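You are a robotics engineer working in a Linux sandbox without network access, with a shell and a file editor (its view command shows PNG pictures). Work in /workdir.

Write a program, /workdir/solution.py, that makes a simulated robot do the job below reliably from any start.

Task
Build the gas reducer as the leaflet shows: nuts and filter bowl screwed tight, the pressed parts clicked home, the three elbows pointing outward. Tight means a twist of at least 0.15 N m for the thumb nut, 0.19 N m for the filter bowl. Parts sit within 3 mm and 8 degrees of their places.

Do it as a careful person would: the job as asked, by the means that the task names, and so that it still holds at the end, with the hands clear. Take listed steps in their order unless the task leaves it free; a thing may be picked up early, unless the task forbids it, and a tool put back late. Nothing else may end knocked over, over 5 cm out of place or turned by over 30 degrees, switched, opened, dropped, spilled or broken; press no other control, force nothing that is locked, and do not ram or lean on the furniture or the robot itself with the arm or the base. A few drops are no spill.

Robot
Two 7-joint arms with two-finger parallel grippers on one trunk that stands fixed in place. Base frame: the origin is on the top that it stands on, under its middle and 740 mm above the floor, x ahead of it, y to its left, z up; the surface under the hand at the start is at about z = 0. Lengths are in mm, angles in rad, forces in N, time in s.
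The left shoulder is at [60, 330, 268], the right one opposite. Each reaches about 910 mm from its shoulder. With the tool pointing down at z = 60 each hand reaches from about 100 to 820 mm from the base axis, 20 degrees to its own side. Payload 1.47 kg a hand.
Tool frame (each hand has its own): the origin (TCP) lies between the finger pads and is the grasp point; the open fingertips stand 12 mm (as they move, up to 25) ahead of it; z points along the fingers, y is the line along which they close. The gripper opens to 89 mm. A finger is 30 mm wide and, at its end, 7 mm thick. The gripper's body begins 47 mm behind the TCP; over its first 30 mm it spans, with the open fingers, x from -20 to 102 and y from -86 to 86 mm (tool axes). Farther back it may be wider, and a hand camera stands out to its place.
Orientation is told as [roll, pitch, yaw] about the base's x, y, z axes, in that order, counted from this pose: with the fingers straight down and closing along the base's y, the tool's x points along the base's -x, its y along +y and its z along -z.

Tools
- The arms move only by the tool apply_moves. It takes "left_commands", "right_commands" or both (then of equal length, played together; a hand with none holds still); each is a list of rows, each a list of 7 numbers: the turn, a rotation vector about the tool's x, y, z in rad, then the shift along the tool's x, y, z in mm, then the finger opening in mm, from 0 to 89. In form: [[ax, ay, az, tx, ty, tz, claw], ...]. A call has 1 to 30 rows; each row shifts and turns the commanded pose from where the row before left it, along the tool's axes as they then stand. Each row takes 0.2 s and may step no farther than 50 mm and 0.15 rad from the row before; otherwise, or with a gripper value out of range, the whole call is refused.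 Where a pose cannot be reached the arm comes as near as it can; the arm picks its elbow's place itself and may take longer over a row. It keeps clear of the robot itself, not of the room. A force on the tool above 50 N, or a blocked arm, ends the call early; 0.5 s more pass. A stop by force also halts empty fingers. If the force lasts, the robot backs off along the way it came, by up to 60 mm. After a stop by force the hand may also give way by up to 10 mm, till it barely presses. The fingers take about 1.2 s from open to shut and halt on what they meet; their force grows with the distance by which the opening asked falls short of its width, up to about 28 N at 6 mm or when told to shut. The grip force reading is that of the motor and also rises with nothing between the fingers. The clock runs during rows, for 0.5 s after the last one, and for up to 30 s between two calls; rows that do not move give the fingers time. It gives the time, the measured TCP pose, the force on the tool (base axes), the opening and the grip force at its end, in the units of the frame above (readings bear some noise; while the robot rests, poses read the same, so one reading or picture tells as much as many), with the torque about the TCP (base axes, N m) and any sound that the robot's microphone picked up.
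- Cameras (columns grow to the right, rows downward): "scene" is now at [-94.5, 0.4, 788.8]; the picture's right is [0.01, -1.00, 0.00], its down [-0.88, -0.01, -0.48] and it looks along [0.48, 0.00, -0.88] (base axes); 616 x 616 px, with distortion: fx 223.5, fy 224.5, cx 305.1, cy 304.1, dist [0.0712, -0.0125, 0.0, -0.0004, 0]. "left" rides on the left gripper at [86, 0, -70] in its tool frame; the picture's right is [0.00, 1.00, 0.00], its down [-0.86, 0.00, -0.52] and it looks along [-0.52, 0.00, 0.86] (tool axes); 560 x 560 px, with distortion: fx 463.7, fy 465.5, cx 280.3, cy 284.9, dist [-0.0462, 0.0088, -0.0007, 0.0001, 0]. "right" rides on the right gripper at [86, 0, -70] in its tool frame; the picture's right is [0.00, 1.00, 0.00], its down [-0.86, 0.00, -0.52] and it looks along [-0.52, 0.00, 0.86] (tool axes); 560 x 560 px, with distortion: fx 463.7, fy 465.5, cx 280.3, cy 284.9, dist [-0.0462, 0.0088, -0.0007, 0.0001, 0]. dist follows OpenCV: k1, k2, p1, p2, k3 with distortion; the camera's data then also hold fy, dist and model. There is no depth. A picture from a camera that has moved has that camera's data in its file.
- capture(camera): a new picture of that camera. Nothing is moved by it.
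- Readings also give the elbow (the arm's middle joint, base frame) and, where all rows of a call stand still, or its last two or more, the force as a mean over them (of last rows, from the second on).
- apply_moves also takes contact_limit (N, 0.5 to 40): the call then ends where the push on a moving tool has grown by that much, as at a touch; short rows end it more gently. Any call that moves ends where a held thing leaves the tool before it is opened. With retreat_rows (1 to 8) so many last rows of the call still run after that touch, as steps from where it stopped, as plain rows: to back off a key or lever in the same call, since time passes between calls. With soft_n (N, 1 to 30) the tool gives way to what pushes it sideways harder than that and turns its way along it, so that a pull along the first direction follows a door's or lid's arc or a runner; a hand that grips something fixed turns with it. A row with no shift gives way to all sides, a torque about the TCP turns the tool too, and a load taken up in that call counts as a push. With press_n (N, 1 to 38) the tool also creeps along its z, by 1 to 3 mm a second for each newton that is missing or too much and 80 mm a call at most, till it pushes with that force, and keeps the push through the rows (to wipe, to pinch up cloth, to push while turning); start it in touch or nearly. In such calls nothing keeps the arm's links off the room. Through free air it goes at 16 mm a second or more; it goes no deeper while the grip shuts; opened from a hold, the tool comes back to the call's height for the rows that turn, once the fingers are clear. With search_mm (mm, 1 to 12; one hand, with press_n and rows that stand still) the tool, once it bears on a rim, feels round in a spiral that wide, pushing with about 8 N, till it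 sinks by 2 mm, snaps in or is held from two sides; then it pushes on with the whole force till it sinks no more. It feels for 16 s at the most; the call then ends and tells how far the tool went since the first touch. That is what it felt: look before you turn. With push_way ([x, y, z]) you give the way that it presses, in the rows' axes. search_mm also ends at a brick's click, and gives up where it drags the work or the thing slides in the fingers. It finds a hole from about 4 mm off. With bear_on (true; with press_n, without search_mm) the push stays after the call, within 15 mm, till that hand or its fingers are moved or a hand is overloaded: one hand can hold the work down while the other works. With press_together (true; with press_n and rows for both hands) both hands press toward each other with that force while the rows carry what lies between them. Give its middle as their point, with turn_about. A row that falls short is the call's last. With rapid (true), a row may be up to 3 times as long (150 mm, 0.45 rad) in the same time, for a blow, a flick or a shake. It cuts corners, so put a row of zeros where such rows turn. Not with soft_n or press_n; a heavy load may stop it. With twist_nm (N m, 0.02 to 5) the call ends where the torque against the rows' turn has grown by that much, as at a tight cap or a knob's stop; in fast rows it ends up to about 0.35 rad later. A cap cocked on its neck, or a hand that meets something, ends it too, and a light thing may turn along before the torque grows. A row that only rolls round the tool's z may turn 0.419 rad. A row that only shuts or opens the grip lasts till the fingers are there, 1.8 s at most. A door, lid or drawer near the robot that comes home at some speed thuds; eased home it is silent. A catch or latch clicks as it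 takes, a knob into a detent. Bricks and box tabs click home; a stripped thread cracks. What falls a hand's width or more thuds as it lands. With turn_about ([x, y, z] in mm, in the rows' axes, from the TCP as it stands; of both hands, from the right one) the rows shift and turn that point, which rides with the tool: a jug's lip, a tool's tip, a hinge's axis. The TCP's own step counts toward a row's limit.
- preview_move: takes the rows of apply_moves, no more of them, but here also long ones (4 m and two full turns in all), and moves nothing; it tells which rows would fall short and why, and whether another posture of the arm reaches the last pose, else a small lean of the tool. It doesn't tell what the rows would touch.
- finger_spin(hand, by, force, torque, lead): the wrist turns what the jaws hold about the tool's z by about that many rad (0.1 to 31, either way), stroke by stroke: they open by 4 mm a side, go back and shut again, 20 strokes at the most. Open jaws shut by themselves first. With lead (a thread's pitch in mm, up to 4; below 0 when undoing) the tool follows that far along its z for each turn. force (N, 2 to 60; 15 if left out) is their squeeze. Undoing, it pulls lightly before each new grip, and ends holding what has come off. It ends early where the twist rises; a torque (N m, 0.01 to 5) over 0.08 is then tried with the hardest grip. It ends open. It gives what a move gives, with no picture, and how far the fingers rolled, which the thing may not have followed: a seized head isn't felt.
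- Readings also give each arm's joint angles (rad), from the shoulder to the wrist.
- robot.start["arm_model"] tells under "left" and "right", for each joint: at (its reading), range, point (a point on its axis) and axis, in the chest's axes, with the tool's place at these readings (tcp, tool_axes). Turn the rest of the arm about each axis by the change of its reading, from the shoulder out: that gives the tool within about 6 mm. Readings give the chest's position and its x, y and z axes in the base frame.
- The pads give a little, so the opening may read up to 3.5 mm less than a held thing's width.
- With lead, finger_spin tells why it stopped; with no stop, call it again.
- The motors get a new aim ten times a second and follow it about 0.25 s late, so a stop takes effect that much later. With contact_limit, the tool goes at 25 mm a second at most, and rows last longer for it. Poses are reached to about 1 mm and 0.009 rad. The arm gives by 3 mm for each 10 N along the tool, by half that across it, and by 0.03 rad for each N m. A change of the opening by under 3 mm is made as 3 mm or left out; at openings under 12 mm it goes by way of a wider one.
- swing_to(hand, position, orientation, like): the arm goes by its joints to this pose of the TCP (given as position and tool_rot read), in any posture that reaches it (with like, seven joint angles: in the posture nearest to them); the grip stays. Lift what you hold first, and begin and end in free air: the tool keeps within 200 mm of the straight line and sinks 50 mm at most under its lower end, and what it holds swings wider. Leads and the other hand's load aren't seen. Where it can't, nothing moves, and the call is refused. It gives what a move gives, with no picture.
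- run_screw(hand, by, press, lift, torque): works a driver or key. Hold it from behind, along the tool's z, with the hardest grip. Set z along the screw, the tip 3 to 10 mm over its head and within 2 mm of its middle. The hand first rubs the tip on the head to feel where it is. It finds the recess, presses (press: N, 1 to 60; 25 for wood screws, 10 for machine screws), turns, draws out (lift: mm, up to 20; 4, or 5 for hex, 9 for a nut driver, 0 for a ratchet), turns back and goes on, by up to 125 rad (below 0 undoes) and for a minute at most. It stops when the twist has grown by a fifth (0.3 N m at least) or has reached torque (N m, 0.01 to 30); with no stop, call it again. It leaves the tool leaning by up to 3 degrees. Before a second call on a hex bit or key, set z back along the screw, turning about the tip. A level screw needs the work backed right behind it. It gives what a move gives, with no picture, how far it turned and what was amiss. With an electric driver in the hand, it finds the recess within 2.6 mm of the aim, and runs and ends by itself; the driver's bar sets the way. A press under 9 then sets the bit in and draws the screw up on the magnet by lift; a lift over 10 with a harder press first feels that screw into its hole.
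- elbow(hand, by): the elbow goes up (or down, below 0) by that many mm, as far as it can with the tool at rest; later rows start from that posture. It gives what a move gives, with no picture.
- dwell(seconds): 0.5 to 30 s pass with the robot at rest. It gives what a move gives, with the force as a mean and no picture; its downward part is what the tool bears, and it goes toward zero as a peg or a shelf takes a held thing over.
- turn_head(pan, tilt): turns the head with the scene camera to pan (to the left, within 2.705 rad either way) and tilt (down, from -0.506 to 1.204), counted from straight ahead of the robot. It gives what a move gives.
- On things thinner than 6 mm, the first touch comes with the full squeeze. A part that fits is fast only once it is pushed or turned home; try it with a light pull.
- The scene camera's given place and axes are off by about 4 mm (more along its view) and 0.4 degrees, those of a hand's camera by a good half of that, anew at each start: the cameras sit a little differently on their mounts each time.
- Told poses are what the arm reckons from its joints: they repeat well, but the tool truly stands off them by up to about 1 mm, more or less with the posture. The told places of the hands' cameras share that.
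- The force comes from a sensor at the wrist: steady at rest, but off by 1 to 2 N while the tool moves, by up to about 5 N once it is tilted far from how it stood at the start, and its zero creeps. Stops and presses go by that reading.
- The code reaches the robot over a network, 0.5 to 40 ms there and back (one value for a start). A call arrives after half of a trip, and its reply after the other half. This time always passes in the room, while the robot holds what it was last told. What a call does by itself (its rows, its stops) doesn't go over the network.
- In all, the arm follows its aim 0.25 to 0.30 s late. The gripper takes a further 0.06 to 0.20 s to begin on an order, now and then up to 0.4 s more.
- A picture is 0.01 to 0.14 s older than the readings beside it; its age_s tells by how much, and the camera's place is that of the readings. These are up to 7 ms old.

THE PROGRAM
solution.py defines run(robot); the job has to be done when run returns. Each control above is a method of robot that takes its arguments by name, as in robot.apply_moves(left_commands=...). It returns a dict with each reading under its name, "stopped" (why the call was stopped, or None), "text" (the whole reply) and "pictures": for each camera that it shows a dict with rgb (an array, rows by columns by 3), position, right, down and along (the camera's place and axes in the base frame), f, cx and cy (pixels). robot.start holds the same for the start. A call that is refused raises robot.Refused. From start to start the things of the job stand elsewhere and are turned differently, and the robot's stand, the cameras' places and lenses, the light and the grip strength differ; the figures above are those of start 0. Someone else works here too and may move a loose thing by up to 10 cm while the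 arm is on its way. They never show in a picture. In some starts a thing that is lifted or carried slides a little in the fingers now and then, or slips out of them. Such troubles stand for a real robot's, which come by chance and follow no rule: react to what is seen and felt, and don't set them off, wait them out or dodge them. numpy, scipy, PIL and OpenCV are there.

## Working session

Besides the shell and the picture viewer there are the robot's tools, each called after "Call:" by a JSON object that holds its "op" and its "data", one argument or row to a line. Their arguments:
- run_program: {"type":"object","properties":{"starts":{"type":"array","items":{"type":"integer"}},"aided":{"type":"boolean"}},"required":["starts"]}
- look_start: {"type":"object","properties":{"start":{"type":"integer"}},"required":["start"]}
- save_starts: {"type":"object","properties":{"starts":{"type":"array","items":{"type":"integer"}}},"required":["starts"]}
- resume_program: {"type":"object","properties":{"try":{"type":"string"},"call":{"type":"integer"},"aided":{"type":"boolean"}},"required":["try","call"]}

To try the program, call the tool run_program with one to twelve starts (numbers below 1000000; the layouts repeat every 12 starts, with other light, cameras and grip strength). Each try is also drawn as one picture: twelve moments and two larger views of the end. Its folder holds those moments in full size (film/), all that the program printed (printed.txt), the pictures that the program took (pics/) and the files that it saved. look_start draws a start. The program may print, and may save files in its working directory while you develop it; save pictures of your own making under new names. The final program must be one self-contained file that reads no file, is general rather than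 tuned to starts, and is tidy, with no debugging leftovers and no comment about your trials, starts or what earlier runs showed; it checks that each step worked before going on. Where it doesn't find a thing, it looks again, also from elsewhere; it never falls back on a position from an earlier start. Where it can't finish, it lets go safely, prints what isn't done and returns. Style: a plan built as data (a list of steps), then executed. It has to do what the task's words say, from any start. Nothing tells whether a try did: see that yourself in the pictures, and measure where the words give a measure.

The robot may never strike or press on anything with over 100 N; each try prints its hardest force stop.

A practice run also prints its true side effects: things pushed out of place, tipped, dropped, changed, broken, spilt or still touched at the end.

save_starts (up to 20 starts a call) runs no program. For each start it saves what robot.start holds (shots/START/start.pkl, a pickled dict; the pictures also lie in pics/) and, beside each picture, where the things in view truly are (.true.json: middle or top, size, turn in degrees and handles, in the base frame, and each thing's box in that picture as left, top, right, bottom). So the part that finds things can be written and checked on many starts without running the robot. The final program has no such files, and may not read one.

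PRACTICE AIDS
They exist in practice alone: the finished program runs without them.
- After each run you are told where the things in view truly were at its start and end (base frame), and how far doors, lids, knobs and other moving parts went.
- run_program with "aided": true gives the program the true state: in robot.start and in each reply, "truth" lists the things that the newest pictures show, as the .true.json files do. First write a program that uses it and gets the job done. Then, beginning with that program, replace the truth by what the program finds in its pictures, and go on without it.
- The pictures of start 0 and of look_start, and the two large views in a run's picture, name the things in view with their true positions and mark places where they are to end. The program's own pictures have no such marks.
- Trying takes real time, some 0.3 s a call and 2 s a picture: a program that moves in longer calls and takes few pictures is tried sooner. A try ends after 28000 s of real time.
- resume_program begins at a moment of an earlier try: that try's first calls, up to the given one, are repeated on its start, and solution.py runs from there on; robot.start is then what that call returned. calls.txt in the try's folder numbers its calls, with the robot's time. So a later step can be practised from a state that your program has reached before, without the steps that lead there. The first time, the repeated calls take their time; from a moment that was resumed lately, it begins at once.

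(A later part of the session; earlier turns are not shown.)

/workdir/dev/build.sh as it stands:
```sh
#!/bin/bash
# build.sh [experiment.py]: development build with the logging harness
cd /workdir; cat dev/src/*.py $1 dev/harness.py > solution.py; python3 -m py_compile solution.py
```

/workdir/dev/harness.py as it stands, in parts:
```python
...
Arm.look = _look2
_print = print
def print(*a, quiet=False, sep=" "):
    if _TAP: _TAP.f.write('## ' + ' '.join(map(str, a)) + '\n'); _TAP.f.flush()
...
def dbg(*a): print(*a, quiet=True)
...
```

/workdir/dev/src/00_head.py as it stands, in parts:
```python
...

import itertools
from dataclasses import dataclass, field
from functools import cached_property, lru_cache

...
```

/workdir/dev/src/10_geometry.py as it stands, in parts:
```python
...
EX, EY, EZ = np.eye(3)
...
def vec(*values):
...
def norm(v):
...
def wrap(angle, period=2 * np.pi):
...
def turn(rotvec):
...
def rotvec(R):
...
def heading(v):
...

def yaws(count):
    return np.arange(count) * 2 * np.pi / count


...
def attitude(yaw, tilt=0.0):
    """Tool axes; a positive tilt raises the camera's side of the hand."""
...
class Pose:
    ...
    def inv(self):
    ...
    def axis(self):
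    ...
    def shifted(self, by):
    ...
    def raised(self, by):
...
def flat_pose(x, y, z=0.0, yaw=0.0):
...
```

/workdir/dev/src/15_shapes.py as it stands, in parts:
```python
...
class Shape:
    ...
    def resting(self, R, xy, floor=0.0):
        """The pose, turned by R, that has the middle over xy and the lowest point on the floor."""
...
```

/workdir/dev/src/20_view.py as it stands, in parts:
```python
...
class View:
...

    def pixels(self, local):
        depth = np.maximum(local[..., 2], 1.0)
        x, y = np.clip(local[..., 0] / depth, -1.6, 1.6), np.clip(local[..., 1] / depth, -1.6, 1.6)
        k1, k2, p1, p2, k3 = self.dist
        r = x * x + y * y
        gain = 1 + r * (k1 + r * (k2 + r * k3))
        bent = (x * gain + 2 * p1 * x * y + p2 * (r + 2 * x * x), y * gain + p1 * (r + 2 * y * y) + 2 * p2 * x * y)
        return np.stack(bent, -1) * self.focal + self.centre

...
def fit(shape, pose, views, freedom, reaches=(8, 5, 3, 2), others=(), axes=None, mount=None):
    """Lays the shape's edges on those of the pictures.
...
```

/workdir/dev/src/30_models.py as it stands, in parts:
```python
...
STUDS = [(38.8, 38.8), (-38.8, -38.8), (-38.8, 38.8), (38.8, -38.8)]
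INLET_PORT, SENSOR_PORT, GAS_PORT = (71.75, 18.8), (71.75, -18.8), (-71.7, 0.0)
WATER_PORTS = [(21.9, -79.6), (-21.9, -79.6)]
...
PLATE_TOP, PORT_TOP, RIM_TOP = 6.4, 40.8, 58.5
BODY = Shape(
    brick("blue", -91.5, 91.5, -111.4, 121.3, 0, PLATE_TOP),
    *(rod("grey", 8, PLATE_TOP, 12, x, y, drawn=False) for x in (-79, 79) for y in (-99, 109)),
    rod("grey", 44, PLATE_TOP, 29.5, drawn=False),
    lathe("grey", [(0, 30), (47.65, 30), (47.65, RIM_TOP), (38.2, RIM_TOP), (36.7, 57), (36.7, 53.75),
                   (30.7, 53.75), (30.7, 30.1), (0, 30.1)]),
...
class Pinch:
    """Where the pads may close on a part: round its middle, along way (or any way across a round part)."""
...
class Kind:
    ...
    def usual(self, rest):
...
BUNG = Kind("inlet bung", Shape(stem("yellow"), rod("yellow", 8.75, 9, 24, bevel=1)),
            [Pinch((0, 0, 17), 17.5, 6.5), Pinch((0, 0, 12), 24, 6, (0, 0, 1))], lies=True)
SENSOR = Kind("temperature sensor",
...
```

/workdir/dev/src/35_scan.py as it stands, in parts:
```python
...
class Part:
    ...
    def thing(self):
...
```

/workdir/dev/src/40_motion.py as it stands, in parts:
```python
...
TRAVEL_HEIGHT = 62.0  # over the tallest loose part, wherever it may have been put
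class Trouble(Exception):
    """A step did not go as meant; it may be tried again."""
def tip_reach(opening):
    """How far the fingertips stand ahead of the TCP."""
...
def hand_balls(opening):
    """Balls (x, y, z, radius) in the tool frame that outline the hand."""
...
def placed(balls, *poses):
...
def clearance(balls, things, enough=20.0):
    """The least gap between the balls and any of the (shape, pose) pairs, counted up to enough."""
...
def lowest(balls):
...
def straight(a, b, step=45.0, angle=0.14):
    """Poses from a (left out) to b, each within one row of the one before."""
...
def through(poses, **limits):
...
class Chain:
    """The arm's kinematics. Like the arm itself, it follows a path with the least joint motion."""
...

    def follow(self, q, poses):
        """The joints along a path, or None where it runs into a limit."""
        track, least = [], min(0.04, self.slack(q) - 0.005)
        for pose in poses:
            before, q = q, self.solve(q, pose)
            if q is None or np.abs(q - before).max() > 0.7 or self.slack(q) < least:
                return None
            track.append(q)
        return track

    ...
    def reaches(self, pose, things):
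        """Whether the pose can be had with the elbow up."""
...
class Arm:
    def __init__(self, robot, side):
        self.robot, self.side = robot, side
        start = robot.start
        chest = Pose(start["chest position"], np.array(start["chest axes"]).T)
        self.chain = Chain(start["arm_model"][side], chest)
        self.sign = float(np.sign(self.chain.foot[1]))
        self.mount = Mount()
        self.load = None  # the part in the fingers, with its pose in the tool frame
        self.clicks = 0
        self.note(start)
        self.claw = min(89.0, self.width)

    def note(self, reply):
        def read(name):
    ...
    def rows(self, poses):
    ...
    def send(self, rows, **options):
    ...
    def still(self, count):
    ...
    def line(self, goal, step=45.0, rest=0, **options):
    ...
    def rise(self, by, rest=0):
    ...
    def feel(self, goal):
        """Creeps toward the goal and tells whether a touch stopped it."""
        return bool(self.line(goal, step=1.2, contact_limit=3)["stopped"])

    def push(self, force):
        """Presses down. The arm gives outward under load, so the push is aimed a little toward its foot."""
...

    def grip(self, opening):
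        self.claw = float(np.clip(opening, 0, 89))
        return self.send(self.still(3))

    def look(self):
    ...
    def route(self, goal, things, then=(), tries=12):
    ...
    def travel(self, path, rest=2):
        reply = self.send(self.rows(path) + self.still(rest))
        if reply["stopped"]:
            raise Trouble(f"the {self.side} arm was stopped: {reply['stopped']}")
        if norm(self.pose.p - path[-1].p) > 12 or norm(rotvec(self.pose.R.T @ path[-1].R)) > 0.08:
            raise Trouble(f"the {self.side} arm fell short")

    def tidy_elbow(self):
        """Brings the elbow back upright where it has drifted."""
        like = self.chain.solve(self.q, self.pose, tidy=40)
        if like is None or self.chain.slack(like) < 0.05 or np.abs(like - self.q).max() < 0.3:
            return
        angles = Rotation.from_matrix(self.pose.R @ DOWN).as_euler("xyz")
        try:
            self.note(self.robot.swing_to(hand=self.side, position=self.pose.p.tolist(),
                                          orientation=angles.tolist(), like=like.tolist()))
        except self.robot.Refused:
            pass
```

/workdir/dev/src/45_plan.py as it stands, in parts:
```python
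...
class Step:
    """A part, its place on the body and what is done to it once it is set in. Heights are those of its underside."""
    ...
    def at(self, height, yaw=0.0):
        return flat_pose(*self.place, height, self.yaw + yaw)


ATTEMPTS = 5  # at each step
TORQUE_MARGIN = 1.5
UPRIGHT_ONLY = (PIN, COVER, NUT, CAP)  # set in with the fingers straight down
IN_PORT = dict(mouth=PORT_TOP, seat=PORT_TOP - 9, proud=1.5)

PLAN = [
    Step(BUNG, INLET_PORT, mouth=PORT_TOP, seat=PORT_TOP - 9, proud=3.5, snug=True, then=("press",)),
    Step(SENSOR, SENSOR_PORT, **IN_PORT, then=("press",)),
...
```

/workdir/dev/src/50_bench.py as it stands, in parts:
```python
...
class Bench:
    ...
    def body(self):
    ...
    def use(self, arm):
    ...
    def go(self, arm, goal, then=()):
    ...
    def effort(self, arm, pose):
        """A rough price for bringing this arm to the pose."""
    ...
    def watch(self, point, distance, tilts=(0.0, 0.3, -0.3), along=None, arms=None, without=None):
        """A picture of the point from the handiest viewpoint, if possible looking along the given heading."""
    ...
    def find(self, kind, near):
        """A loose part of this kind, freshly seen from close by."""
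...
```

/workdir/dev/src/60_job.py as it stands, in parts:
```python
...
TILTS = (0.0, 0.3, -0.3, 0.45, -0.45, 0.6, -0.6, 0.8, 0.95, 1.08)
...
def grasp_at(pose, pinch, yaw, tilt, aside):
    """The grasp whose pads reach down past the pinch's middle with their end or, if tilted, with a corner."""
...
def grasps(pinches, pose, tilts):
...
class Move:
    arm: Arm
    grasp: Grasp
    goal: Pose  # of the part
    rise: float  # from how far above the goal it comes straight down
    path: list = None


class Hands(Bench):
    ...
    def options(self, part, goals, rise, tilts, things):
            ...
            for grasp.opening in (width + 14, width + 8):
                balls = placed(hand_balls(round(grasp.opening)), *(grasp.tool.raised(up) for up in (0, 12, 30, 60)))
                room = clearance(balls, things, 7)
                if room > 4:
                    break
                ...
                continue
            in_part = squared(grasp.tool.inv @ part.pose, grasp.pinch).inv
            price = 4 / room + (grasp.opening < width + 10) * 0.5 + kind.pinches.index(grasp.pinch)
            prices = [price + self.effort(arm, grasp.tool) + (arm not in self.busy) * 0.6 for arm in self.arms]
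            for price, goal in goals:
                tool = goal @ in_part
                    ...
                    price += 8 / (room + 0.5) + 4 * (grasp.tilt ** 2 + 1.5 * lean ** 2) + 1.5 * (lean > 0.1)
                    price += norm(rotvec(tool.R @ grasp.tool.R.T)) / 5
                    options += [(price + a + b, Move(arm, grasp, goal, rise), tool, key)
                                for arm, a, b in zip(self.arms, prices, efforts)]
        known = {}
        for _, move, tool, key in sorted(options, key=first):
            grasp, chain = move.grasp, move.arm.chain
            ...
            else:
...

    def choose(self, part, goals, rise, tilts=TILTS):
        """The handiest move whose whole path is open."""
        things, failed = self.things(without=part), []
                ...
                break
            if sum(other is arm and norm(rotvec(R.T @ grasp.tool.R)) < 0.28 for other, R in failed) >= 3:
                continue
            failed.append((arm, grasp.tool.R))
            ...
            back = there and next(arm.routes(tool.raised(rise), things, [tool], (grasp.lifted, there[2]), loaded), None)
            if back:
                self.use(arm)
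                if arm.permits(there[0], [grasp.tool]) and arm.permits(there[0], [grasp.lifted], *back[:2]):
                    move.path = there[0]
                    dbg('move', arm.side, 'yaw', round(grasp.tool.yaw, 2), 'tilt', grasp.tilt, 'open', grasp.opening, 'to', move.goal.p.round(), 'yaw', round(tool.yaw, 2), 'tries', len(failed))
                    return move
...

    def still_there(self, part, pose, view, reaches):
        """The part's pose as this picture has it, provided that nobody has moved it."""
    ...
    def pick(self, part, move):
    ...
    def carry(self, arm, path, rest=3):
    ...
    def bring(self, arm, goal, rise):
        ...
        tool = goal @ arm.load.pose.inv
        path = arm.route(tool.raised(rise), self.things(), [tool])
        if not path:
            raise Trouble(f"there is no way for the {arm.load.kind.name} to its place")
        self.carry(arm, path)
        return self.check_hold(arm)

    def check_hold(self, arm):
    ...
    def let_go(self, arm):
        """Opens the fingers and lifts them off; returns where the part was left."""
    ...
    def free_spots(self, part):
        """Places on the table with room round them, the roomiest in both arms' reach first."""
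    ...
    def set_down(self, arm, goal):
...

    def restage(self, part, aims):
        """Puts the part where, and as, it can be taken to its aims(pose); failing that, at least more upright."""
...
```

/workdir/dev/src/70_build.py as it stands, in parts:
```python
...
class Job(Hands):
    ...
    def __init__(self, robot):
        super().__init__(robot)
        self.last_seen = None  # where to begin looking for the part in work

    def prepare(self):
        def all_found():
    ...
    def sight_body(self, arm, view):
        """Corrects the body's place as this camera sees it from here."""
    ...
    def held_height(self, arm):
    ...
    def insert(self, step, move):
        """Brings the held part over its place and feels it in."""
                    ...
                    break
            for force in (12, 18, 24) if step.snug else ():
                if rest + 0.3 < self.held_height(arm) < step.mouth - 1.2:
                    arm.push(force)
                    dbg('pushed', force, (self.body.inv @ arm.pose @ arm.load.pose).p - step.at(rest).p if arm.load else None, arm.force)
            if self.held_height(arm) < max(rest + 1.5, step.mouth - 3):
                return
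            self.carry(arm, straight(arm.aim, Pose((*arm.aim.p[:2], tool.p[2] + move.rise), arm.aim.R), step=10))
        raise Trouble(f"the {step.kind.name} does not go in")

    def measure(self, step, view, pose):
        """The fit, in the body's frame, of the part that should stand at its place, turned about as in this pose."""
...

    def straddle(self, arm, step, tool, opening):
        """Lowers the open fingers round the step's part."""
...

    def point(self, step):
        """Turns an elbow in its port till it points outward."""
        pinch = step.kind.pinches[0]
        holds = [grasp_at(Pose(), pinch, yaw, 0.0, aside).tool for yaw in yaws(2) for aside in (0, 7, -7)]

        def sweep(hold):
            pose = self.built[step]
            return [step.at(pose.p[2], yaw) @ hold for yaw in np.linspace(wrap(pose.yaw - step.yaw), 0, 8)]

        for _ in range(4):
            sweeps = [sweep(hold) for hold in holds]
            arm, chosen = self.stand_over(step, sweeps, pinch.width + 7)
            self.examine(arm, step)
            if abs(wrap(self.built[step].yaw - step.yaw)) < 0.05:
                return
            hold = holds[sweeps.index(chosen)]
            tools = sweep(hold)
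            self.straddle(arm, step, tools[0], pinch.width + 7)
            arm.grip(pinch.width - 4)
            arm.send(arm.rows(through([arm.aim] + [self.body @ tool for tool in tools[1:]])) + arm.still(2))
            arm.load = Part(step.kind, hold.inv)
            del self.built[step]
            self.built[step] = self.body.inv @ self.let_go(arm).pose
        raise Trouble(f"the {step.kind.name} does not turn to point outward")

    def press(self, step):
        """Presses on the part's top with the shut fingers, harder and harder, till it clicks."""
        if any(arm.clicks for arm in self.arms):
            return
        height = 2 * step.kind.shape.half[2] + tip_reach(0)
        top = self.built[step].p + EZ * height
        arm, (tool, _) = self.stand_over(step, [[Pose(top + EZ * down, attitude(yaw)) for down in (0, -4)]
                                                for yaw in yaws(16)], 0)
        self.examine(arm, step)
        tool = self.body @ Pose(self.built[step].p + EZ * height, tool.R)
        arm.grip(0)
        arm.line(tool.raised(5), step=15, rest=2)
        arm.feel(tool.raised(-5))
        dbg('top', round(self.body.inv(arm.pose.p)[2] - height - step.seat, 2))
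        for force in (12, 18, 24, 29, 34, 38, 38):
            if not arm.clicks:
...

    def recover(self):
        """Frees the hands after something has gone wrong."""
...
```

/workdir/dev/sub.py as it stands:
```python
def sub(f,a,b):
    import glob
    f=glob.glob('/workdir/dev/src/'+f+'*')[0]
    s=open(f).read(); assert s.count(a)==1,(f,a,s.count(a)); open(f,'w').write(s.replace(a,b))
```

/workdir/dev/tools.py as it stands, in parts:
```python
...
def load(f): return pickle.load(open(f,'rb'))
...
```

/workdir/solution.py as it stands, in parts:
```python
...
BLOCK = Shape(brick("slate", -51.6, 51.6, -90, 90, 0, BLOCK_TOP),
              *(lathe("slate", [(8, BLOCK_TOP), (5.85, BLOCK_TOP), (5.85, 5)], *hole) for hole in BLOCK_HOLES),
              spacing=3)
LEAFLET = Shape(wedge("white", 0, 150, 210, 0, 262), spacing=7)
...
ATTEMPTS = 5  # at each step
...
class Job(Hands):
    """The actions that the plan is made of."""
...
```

```bash
cd /workdir && cat > /tmp/p.py <<'E'
exec(open('/workdir/dev/sub.py').read())
sub('30','(71.75, 18.8), (71.75, -18.8), (-71.7, 0.0)','(71.75, 18.8), (71.75, -17.0), (-71.7, 0.0)')
sub('30','Pinch((0, 0, 17), 17.5, 6.5)','Pinch((0, 0, 22.3), 17.5, 6.5)')
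sub('00','import itertools\n','import copy\nimport itertools\n')
sub('00','cached_property, lru_cache','cached_property, lru_cache, partial')
sub('20','''    def pixels(self, local):
''','''    def within(self, frame):
        """The same picture, with its camera placed in another frame."""
        view = copy.copy(self)
        view.told, view.tool = frame.inv @ self.told, frame.inv @ self.tool
        return view

    def pixels(self, local):
''')
sub('10','''def yaws(count):''','''def toward(angle):
    return vec(np.cos(angle), np.sin(angle), 0)


def yaws(count):''')
sub('40','''        self.clicks = 0
        self.note(start)
''','''        self.clicks = 0
        self.trail = []  # the last way travelled
        self.note(start)
        self.unloaded = self.force  # the force reading before the last touch
''')
sub('40','''        return bool(self.line(goal, step=1.2, contact_limit=3)["stopped"])
''','''        self.unloaded = self.force
        return bool(self.line(goal, step=1.2, contact_limit=3)["stopped"])
''')
sub('40','''    def grip(self, opening):
''','''    def relax(self):
        """Gives way till the tool bears no more than it did before the touch."""
        for _ in range(6):
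            if norm(self.force - self.unloaded) > 1.6:
                self.line(self.aim.shifted((self.force - self.unloaded) * (0.2, 0.2, 0.36)), rest=3)

    def grip(self, opening):
''')
sub('40','''        reply = self.send(self.rows(path) + self.still(rest))
        if reply["stopped"]:''','''        self.trail = [self.aim] + path
        reply = self.send(self.rows(path) + self.still(rest))
        if reply["stopped"]:''')
sub('40','''    def tidy_elbow(self):''','''    def way_back(self, things):
        """As much of the last way travelled, backward, as is clear."""
        if not self.trail:
            return []
        here = int(np.argmin([norm(pose.p - self.aim.p) + 200 * norm(pose.R - self.aim.R) for pose in self.trail]))
        lift, outline = max(0.0, self.aim.p[2] - self.trail[here].p[2]), self.outline()
        path = through([self.aim] + [pose.raised(lift) for pose in self.trail[here::-1]])
        return list(itertools.takewhile(lambda pose: clearance(placed(outline, pose), things) > 10
                                        and lowest(placed(outline, pose)) > TRAVEL_HEIGHT - 10, path))

    def tidy_elbow(self):''')
sub('40','''    def follow(self, q, poses):''','''    @staticmethod
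    def sprawl(q):
        """How far the elbow lies over to one side, from 0 for upright to 1 for level."""
        return abs(np.sin(q[1]) * np.sin(q[2]))

    def follow(self, q, poses):''')

# ---- handling
sub('60','''    rise: float  # from how far above the goal it comes straight down
''','''    rise: float  # from how far above the goal it comes straight down
    price: float
    effort: float
''')
sub('60','''                    options += [(price + a + b, Move(arm, grasp, goal, rise), tool, key)
                                for arm, a, b in zip(self.arms, prices, efforts)]
        known = {}
        for _, move, tool, key in sorted(options, key=first):''','''                    options += [(Move(arm, grasp, goal, rise, price + a + b + 0.6 * (arm not in self.busy), a + b), tool, key)
                                for arm, a, b in zip(self.arms, first_efforts, efforts)]
        known = {}
        for move, tool, key in sorted(options, key=lambda option: option[0].price):''')
sub('60','''            price = 4 / room + (grasp.opening < width + 10) * 0.5 + kind.pinches.index(grasp.pinch)
            prices = [price + self.effort(arm, grasp.tool) + (arm not in self.busy) * 0.6 for arm in self.arms]
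''','''            first_price = 4 / room + (grasp.opening < width + 10) * 0.5 + kind.pinches.index(grasp.pinch)
            first_efforts = [self.effort(arm, grasp.tool) for arm in self.arms]
''')
sub('60','''                    price += norm(rotvec(tool.R @ grasp.tool.R.T)) / 5
''','''                    price += first_price + norm(rotvec(tool.R @ grasp.tool.R.T)) / 5
''')
sub('60','''    def choose(self, part, goals, rise, tilts=TILTS):
        """The handiest move whose whole path is open."""''','''    def choose(self, part, goals, rise, tilts=TILTS, easy=False):
        """The handiest move whose whole path is open; with easy, only one that strains no arm."""''')
sub('60','''            if sum(other is arm and norm(rotvec(R.T @ grasp.tool.R)) < 0.28 for other, R in failed) >= 3:
                continue''','''            alike = sum(other is arm and norm(rotvec(R.T @ grasp.tool.R)) < 0.28 for other, R in failed)
            if alike >= 3 or easy and move.effort > 5:
                continue''')
sub('60','''            if back:
                self.use(arm)''','''            if back and not (easy and max(Chain.sprawl(there[2]), Chain.sprawl(back[2])) > 0.8):
                self.use(arm)''')
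sub('60',"'tries', len(failed))","'tries', len(failed), 'price', round(move.price, 1), 'effort', round(move.effort, 1), 'sprawl', round(Chain.sprawl(there[2]), 2), round(Chain.sprawl(back[2]), 2))")
sub('60','''        path = arm.route(tool.raised(rise), self.things(), [tool])
        if not path:
            raise''','''        path = arm.route(tool.raised(rise), self.things(), [tool])
        if not path and arm.way_back(self.things()):
            self.carry(arm, arm.way_back(self.things()))
            path = arm.route(tool.raised(rise), self.things(), [tool])
        if not path:
            raise''')
s=open('/workdir/dev/src/60_job.py').read()
i=s.index('    def restage(')
s=s[:i]+'''    def detour(self, part, aims):
        """A move to where, and as, the part can be taken to its aims(pose); failing that, one that raises it."""
        kind, things, spots = part.kind, self.things(without=part), self.free_spots(part)
        now = min(kind.rests, key=lambda rest: norm(rest[2] - part.pose.R[2]) if kind.folds == 1
                  else abs(rest[2, 2] - part.pose.axis[2]))
        if kind.folds != 1 and abs(now[2, 2]) < 0.99:
            now = now @ turn(EZ * (heading(now[2]) - heading(part.pose.R[2])))
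        better = [rest for rest in kind.rests
                  if rest[2, 2] > now[2, 2] + 0.2 and (kind.usual(rest) or abs(rest[2, 2]) < 0.1)][:3]
        for final, rests in ((True, [now] + better), (False, better)):
            goals = []
            for (rank, spot), rest in itertools.product(enumerate(spots), rests):
                plain = abs(rest[2, 2]) > 0.95 and not kind.folds
                for yaw in yaws(1 if plain else 8):
                    goal = kind.shape.resting(turn(EZ * yaw) @ rest, spot)
                    onward = next(self.options(Part(kind, goal), *aims(goal), things), None) if final else None
                    if (onward or not final) and norm(spot - part.middle) + 60 * norm(goal.axis - part.pose.axis) > 50:
                        price = rank / 3 + (onward[0].price + onward[0].effort if onward else 0)
                        goals.append([(price, goal.turned(EZ * spin, spot)) for spin in yaws(12 if plain else 1)])
            goals.sort(key=lambda alike: alike[0][0])
            move = goals and self.choose(part, sum(goals[:16 if final else 48], []), TRAVEL_HEIGHT + 3)
            if move:
                return move
        return None

    def stand_over(self, sweeps, opening, without, prices=None):
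        """Brings a hand over the start of the handiest of the sweeps (lists of tool poses); tells which and which."""
        things, options = self.things(without), []
        for index, tools in enumerate(sweeps):
            room = clearance(placed(hand_balls(round(opening)), *tools, tools[0].raised(20)), things, 6)
            for arm in self.arms if room > 0.8 else ():
                price = self.effort(arm, tools[0]) + self.effort(arm, tools[-1]) + (prices[index] if prices else 0)
                price += 4 / room + (arm not in self.busy) + abs(wrap(tools[0].yaw - arm.pose.yaw)) / 3
                options.append((price, arm, index))
        for _, arm, index in sorted(options, key=first)[:24]:
            tools = sweeps[index]
            hover = tools[0].raised(max(45.0, TRAVEL_HEIGHT + tip_reach(opening) + 3 - tools[0].p[2]))
            if arm.chain.reaches(tools[0], things) and self.go(arm, hover, tools):
                return arm, index
        raise Trouble(f"the {without.kind.name} cannot be reached from above")

    def drag_clear(self, part):
        """Draws a part away from what it lies against, with the shut fingertips on its top."""
        shape, things = part.thing[0], self.things(without=part)
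        top = vec(*part.pose(shape.weight_centre)[:2], part.pose(shape.corners)[:, 2].max() + tip_reach(0))
        sweeps, prices = [], []
        for way in yaws(16):
            gaps = [clearance(placed(shape.balls, part.pose.shifted(toward(way) * by).raised(4)), things, 40)
                    for by in (0, 6, 15, 28)]
            for roll in yaws(4) if min(gaps[1:]) > gaps[0] - 0.5 else ():
                sweeps.append([Pose(top + toward(way) * by, attitude(way + roll)) for by in (0, 14, 28)])
                prices.append(3 * abs(np.sin(roll)) - sum(gaps) / 5)
        arm, index = self.stand_over(sweeps, 0, part, prices)
        self.still_there(part, part.pose, arm.look(), (12, 8, 5, 3, 2))
        start, _, end = sweeps[index]
        arm.grip(0)
        arm.line(start.raised(5), rest=2, contact_limit=5)
        if arm.feel(start.raised(-4)):
            arm.send(arm.rows(straight(arm.aim, arm.aim.shifted(end.p - start.p), 2)) + arm.still(4), press_n=4)
            arm.relax()
        arm.rise(TRAVEL_HEIGHT, rest=2)
        part.pose = part.pose.shifted((end.p - start.p) * 0.75)


'''
open('/workdir/dev/src/60_job.py','w').write(s)

# ---- building
sub('70','''            for force in (12, 18, 24) if step.snug else ():
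                if rest + 0.3 < self.held_height(arm) < step.mouth - 1.2:
                    arm.push(force)
                    dbg('pushed', force, (self.body.inv @ arm.pose @ arm.load.pose).p - step.at(rest).p if arm.load else None, arm.force)
            if self.held_height(arm) < max(rest + 1.5, step.mouth - 3):
                return
''','''            for force in (9, 12, 15, 18, 21) if step.snug else ():
                if rest < self.held_height(arm) < step.mouth - 1.2 and not arm.clicks:
                    arm.push(force)
                    dbg('pushed', force, (self.body.inv @ arm.pose @ arm.load.pose).p - step.at(rest).p if arm.load else None, arm.force, arm.clicks)
            entered = self.held_height(arm) < max(rest + 1.5, step.mouth - 3)
            arm.relax()
            dbg('relaxed', (self.body.inv @ arm.pose @ arm.load.pose).p - step.at(rest).p if arm.load else None, arm.force - arm.unloaded)
            self.held_height(arm)
            if entered:
                return
''')
s=open('/workdir/dev/src/70_build.py').read()
i=s.index('    def measure(');j=s.index('    def straddle(')
s=s[:i]+'''    def measure(self, step, views, yaw):
        """The fit, in the body's frame, of the part that should stand at its place with about this yaw."""
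        shape, spin = step.kind.shape, 0.1 * bool(step.kind.folds)
        others = [(BODY, Pose())] + [(done.kind.shape, pose) for done, pose in self.built.items() if done is not step]

        def best(guesses, shift, tilt):
            return max((fit(shape, guess, views, (shift, shift, 1.5, tilt, tilt, spin), (7, 5, 3, 2), others)
                        for guess in guesses), key=lambda found: found.score)

        upright = [flat_pose(*step.place, height, yaw) for height in np.arange(step.seat, step.seat + step.proud + 6, 2.5)]
        found = best(upright, 0.3, 0.015)
        if found.score < 0.6:
            leaning = [pose.turned(toward(way) * 0.18, pose.p) for pose in upright[::2] for way in yaws(6)]
            askew = best(upright + leaning * (len(views) > 1), 1.5, 0.08)
            found = askew if askew.score > found.score + 0.06 else found
        dbg('measure', len(views), found.pose.p - step.at(step.seat).p, found.pose.axis[:2] * 57.3, 'yaw', round(wrap(found.pose.yaw - step.yaw) * 57.3, 1), round(found.score, 2), round(found.shown))
        return found

    def examine(self, arm, step):
        """Makes sure that the step's part stands in its place, looking from other sides where in doubt."""
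        pose, view, views = self.built[step], arm.look(), []
        for turned in (None, 1.6, -3.2):
            if turned:
                top = self.body(pose((0, 0, 2 * step.kind.shape.half[2] + 2)))
                view = self.watch(top, 200, along=[arm.pose.yaw + turned], arms=[arm]) or view
            self.sight_body(arm, view)
            views.append(view.within(self.body))
            found = self.measure(step, views, pose.yaw)
            if found.score > 0.45 and step.admits(found.pose):
                self.built[step] = found.pose
                return
        del self.built[step]
        if found.score > 0.45:
            self.astray = Part(step.kind, self.body @ found.pose, {step.kind: 1.0}, view=view)
            self.loose.append(self.astray)
            raise Trouble(f"the {step.kind.name} stands askew")
        raise Trouble(f"the {step.kind.name} does not show in its place")

    def fetch(self, step):
        """Finds the step's part and takes it in a grip that suits its place, laying it differently first if need be."""
        aims = partial(self.aims, step)
        for laid in range(5):
            part, self.astray = self.astray or self.find(step.kind, self.last_seen), None
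            self.last_seen = part.middle
            move = self.choose(part, *aims(part.pose), easy=laid < 2)
            detour = None if move else self.detour(part, aims)
            move = move or detour or self.choose(part, *aims(part.pose))
            if not move:
                self.drag_clear(part)
                continue
            self.pick(part, move)
            if not detour:
                return move
            self.last_seen = move.goal.p
            self.set_down(move.arm, move.goal)
        raise Trouble(f"no grip was found for the {step.kind.name}")

    def set_in(self, step):
        move = self.fetch(step)
        for arm in self.arms:
            arm.clicks = 0
        self.insert(step, move)
        self.built[step] = self.body.inv @ self.let_go(move.arm).pose
        self.examine(move.arm, step)

    def attend(self, step, sweeps, opening):
        """Stands over the handiest of the sweeps, given in the body's frame, and looks at the body from there."""
        arm, index = self.stand_over([[self.body @ tool for tool in sweep] for sweep in sweeps], opening, step)
        self.sight_body(arm, arm.look())
        return arm, index

'''+s[j:]
i=s.index('    def point(');j=s.index('    def recover(')
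s=s[:i]+'''    def point(self, step):
        """Turns an elbow in its port till it points outward."""
        pinch = step.kind.pinches[0]
        holds = [grasp_at(Pose(), pinch, yaw, 0.0, aside).tool for yaw in yaws(2) for aside in (0, 7, -7)]
        for _ in range(4):
            height, error = self.built[step].p[2], wrap(self.built[step].yaw - step.yaw)
            if abs(error) < 0.05:
                return
            sweeps = [[step.at(height, yaw) @ hold for yaw in np.linspace(error, 0, 8)] for hold in holds]
            arm, index = self.attend(step, sweeps, pinch.width + 7)
            self.straddle(arm, step, sweeps[index][0], pinch.width + 7)
            arm.grip(pinch.width - 4)
            arm.send(arm.rows(through([arm.aim] + [self.body @ tool for tool in sweeps[index][1:]])) + arm.still(2))
            arm.load = Part(step.kind, holds[index].inv)
            del self.built[step]
            self.built[step] = self.body.inv @ self.let_go(arm).pose
            self.examine(arm, step)
        raise Trouble(f"the {step.kind.name} does not turn to point outward")

    def press(self, step):
        """Presses on the part's top with the shut fingers, harder and harder, till it clicks."""
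        if any(arm.clicks for arm in self.arms):
            return
        top = self.built[step]((0, 0, 2 * step.kind.shape.half[2])) + EZ * tip_reach(0)
        sweeps = [[Pose(top + EZ * down, attitude(yaw)) for down in (0, -4)] for yaw in yaws(16)]
        arm, index = self.attend(step, sweeps, 0)
        tool = self.body @ sweeps[index][0]
        arm.grip(0)
        arm.line(tool.raised(6), step=15, rest=2)
        arm.feel(tool.raised(-5))
        dbg('top', round(self.body.inv(arm.pose.p)[2] - tip_reach(0) - 2 * step.kind.shape.half[2] - step.seat, 2))
        for force in (12, 18, 24, 29, 34, 38, 38):
            if not arm.clicks:
                arm.push(force)
                dbg('pressed', force, round(self.body.inv(arm.pose.p)[2] - tip_reach(0) - 2 * step.kind.shape.half[2] - step.seat, 2), arm.force, arm.clicks)
        if arm.clicks:
            arm.push(15)
        arm.relax()
        arm.line(tool.raised(25), step=10, rest=2)
        arm.grip(50)
        self.examine(arm, step)
        if not arm.clicks:
            raise Trouble(f"the {step.kind.name} did not click")

    def screw(self, step):
        """Runs a nut or the bowl down its thread and tightens it."""
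        pinch, height = step.kind.pinches[0], self.built[step].p[2]
        sweeps = [[grasp.tool, grasp.tool.raised(step.seat - height)] for grasp in grasps([pinch], step.at(height), [0.0])]
        arm, index = self.attend(step, sweeps, pinch.width + 9)
        tool, seated = sweeps[index]
        self.straddle(arm, step, tool, pinch.width + 9)
        to_go, tight = height - step.seat, 0
        for _ in range(6):
            reply = arm.note(self.robot.finger_spin(hand=arm.side, by=25, force=20, lead=step.pitch,
                                                    torque=step.torque * TORQUE_MARGIN))
            dbg('spun', self.body.inv(arm.pose.p) - seated.p, reply.get('fingers rolled'), reply['stopped'])
            to_go = max(0.0, to_go - step.pitch * reply["fingers rolled"] / (2 * np.pi))
            tight = tight + 1 if "torque" in (reply["stopped"] or "") else 0
            if tight == 2:
                break
            arm.line(self.body @ seated.raised(to_go), rest=2)
        arm.rise(50, rest=3)
        self.examine(arm, step)
        if tight < 2 or self.built[step].p[2] > step.seat + 2.2:
            raise Trouble(f"the {step.kind.name} did not come tight on its seat")

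'''+s[j:]
open('/workdir/dev/src/70_build.py','w').write(s)
sub('70','''        self.last_seen = None  # where to begin looking for the part in work
''','''        self.last_seen = None  # where to begin looking for the part in work
        self.astray = None  # that part, where it was left askew on the body
''')
sub('45','''        return flat_pose(*self.place, height, self.yaw + yaw)
''','''        return flat_pose(*self.place, height, self.yaw + yaw)

    def admits(self, pose):
        """Whether a part in this pose is set in as it should be."""
        off = pose.p - self.at(self.seat).p
        return norm(off[:2]) < 2.5 and -3 < off[2] < self.proud + 2.8 + 2 * self.snug and pose.axis[2] > np.cos(0.12)
''')
sub('45','Step(BUNG, INLET_PORT, mouth=PORT_TOP, seat=PORT_TOP - 9, proud=3.5, snug=True, then=("press",)),','Step(BUNG, INLET_PORT, **IN_PORT, snug=True, then=("press",)),')
E
python3 /tmp/p.py; grep -n -E 'spun|finger_spin' runs/013_start2/log.txt | cut -c1-700 | tail -8; grep -n -A22 '===== gas' runs/013_start2/log.txt | grep '##' | head -3;  awk '/===== gas/{f=1} f' runs/013_start2/log.txt | grep -E '## (measure|====|move|touch|top)' | cut -c1-120
```

```text
727:491 t1346.3 finger_spin {'hand':'left','by':25,'force':20,'lead':1.0,'torque':0.22499999999999998} -> [384.3,-38.1,91.3] [0.009,-0.005,-1.163] [-1.0,-0.1,0.5] [0.01,-0.18,0.01] 29.6 0.0 q[-0.1,0.5,1.0,2.1,-0.5,0.8,-3.1] fingers rolled: 15.708 | strokes: 6
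728:## spun [-0.54  0.38 -3.51] 15.708 None
729:492 t1381.1 finger_spin {'hand':'left','by':25,'force':20,'lead':1.0,'torque':0.22499999999999998} -> [386.1,-37.8,90.3] [-0.005,0.002,2.171] [2.5,0.1,-2.1] [0.07,-0.27,-0.28] 28.3 0.1 q[0.4,0.3,0.4,2.1,-0.2,0.8,0.0] fingers rolled: 3.7 | strokes: 4 | stopped: the twist at the wrist rose to the torque asked for
730:## spun [ 1.26  0.68 -4.51] 3.7 the twist at the wrist rose to the torque asked for
912:607 t1610.7 finger_spin {'hand':'left','by':25,'force':20,'lead':1.5,'torque':0.28500000000000003} -> [345.9,88.6,82.0] [-0.007,-0.012,-0.173] [-0.7,0.3,1.3] [-0.05,-0.15,0.0] 57.1 0.1 q[0.4,-0.1,0.3,2.6,0.0,0.6,-2.6] fingers rolled: 17.453 | strokes: 7
913:## spun [-0.42  0.34  1.08] 17.453 None
914:608 t1634.9 finger_spin {'hand':'left','by':25,'force':20,'lead':1.5,'torque':0.28500000000000003} -> [346.0,88.6,81.3] [-0.002,0.004,1.191] [-0.6,0.2,0.9] [-0.04,-0.12,0.0] 57.1 0.1 q[0.4,-0.1,0.3,2.6,0.0,0.6,-1.3] fingers rolled: 1.466 | strokes: 3 | stopped: the twist at the wrist rose to the torque asked for
915:## spun [-0.32  0.34  0.38] 1.466 the twist at the wrist rose to the torque asked for
920:## ===== gas elbow
926-## seen gas elbow[ 398. -217.]0 water elbow[ 437. -149.]0?
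931-## move left yaw -3.72 tilt 0.8 open 53.3 to [275.   1.  36.] yaw 1.22 tries 1
## ===== gas elbow
## move left yaw -3.72 tilt 0.8 open 53.3 to [275.   1.  36.] yaw 1.22 tries 1
## touch True [-0.38  0.5   3.73]
## measure [-0.41 -0.92  1.56] [ 0.38 -0.22] yaw -25.7 0.72 587
## measure [ 0.13 -0.08  1.44] [0.23 0.32] yaw -26.9 0.7 572
## measure [ 0.07 -0.59  1.11] [0.26 0.31] yaw -3.6 0.76 553
## measure [ 0.14 -0.35  0.83] [0.11 0.24] yaw -1.2 0.75 560
## measure [ 0.15 -0.15  1.02] [0.18 0.03] yaw -1.2 0.78 521
## top 1.61
## measure [ 0.02 -0.19  0.06] [0.13 0.26] yaw -1.2 0.71 590
## ===== water elbow
## move left yaw -4.22 tilt 0.3 open 53.3 to [422. 235.   9.] yaw -4.63 tries 1
## move left yaw -4.66 tilt 0.95 open 53.3 to [368. -80.  36.] yaw -3.14 tries 1
## touch True [-0.49 -0.12 -0.25]
## measure [ 1.13 -0.16  1.34] [-0.03  0.11] yaw -5.8 0.73 604
## measure [-0.08 -0.1   1.79] [ 0.27 -0.36] yaw -4.5 0.64 656
## measure [-0.27 -0.02  1.27] [-0.02 -0.41] yaw 0.9 0.63 665
## measure [-0.31 -0.14  1.72] [ 0.11 -0.35] yaw 1.4 0.67 607
## top 2.32
## measure [-0.01  0.02  0.76] [ 0.07 -0.68] yaw 0.5 0.63 757
## ===== water elbow
## move right yaw -2.79 tilt 0.95 open 53.3 to [324. -79.  35.] yaw -3.14 tries 1
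## touch True [-0.04  0.04  0.15]
## measure [ 1.06 -0.12  1.9 ] [0.03 0.09] yaw -5.6 0.76 544
## measure [0.07 0.04 1.75] [0.01 0.18] yaw -4.9 0.66 552
## measure [-0.01  0.04  1.75] [0.16 0.24] yaw 0.0 0.72 552
## measure [0.07 0.07 1.81] [0.16 0.1 ] yaw 0.2 0.7 527
## top 1.69
## measure [-0.28  0.1   0.27] [-0.    0.22] yaw 1.0 0.69 606
```

```bash
cd /workdir && python3 - <<'E'
s=open('dev/harness.py').read()
s=s.replace("_print = print\n","""_prepare = Job.prepare
def _prepare2(self):
    _prepare(self); P = lambda p: (p.p, p.R)
    _pk.dump(dict(start={k: v for k, v in self.robot.start.items() if k != 'pictures'}, outline=self.outline, fixtures={n: P(self.fixtures[s]) for n, s in (('BODY', BODY), ('BLOCK', BLOCK), ('LEAFLET', LEAFLET)) if s in self.fixtures},
                  loose=[(p.kind.name, P(p.pose), p.whole) for p in self.loose]), open('state.pkl', 'wb'))
Job.prepare = _prepare2
_print = print
""")
open('dev/harness.py','w').write(s)
E
cat > dev/e9.py <<'E'

PLAN = PLAN[:2]; ATTEMPTS = 2
E
dev/build.sh dev/e9.py; python3 -m pyflakes solution.py 2>/dev/null | head; nproc; free -g
```

```text
2
               total        used        free      shared  buff/cache   available
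Mem:               3           0           3           0           0           3
Swap:              0           0           0
```

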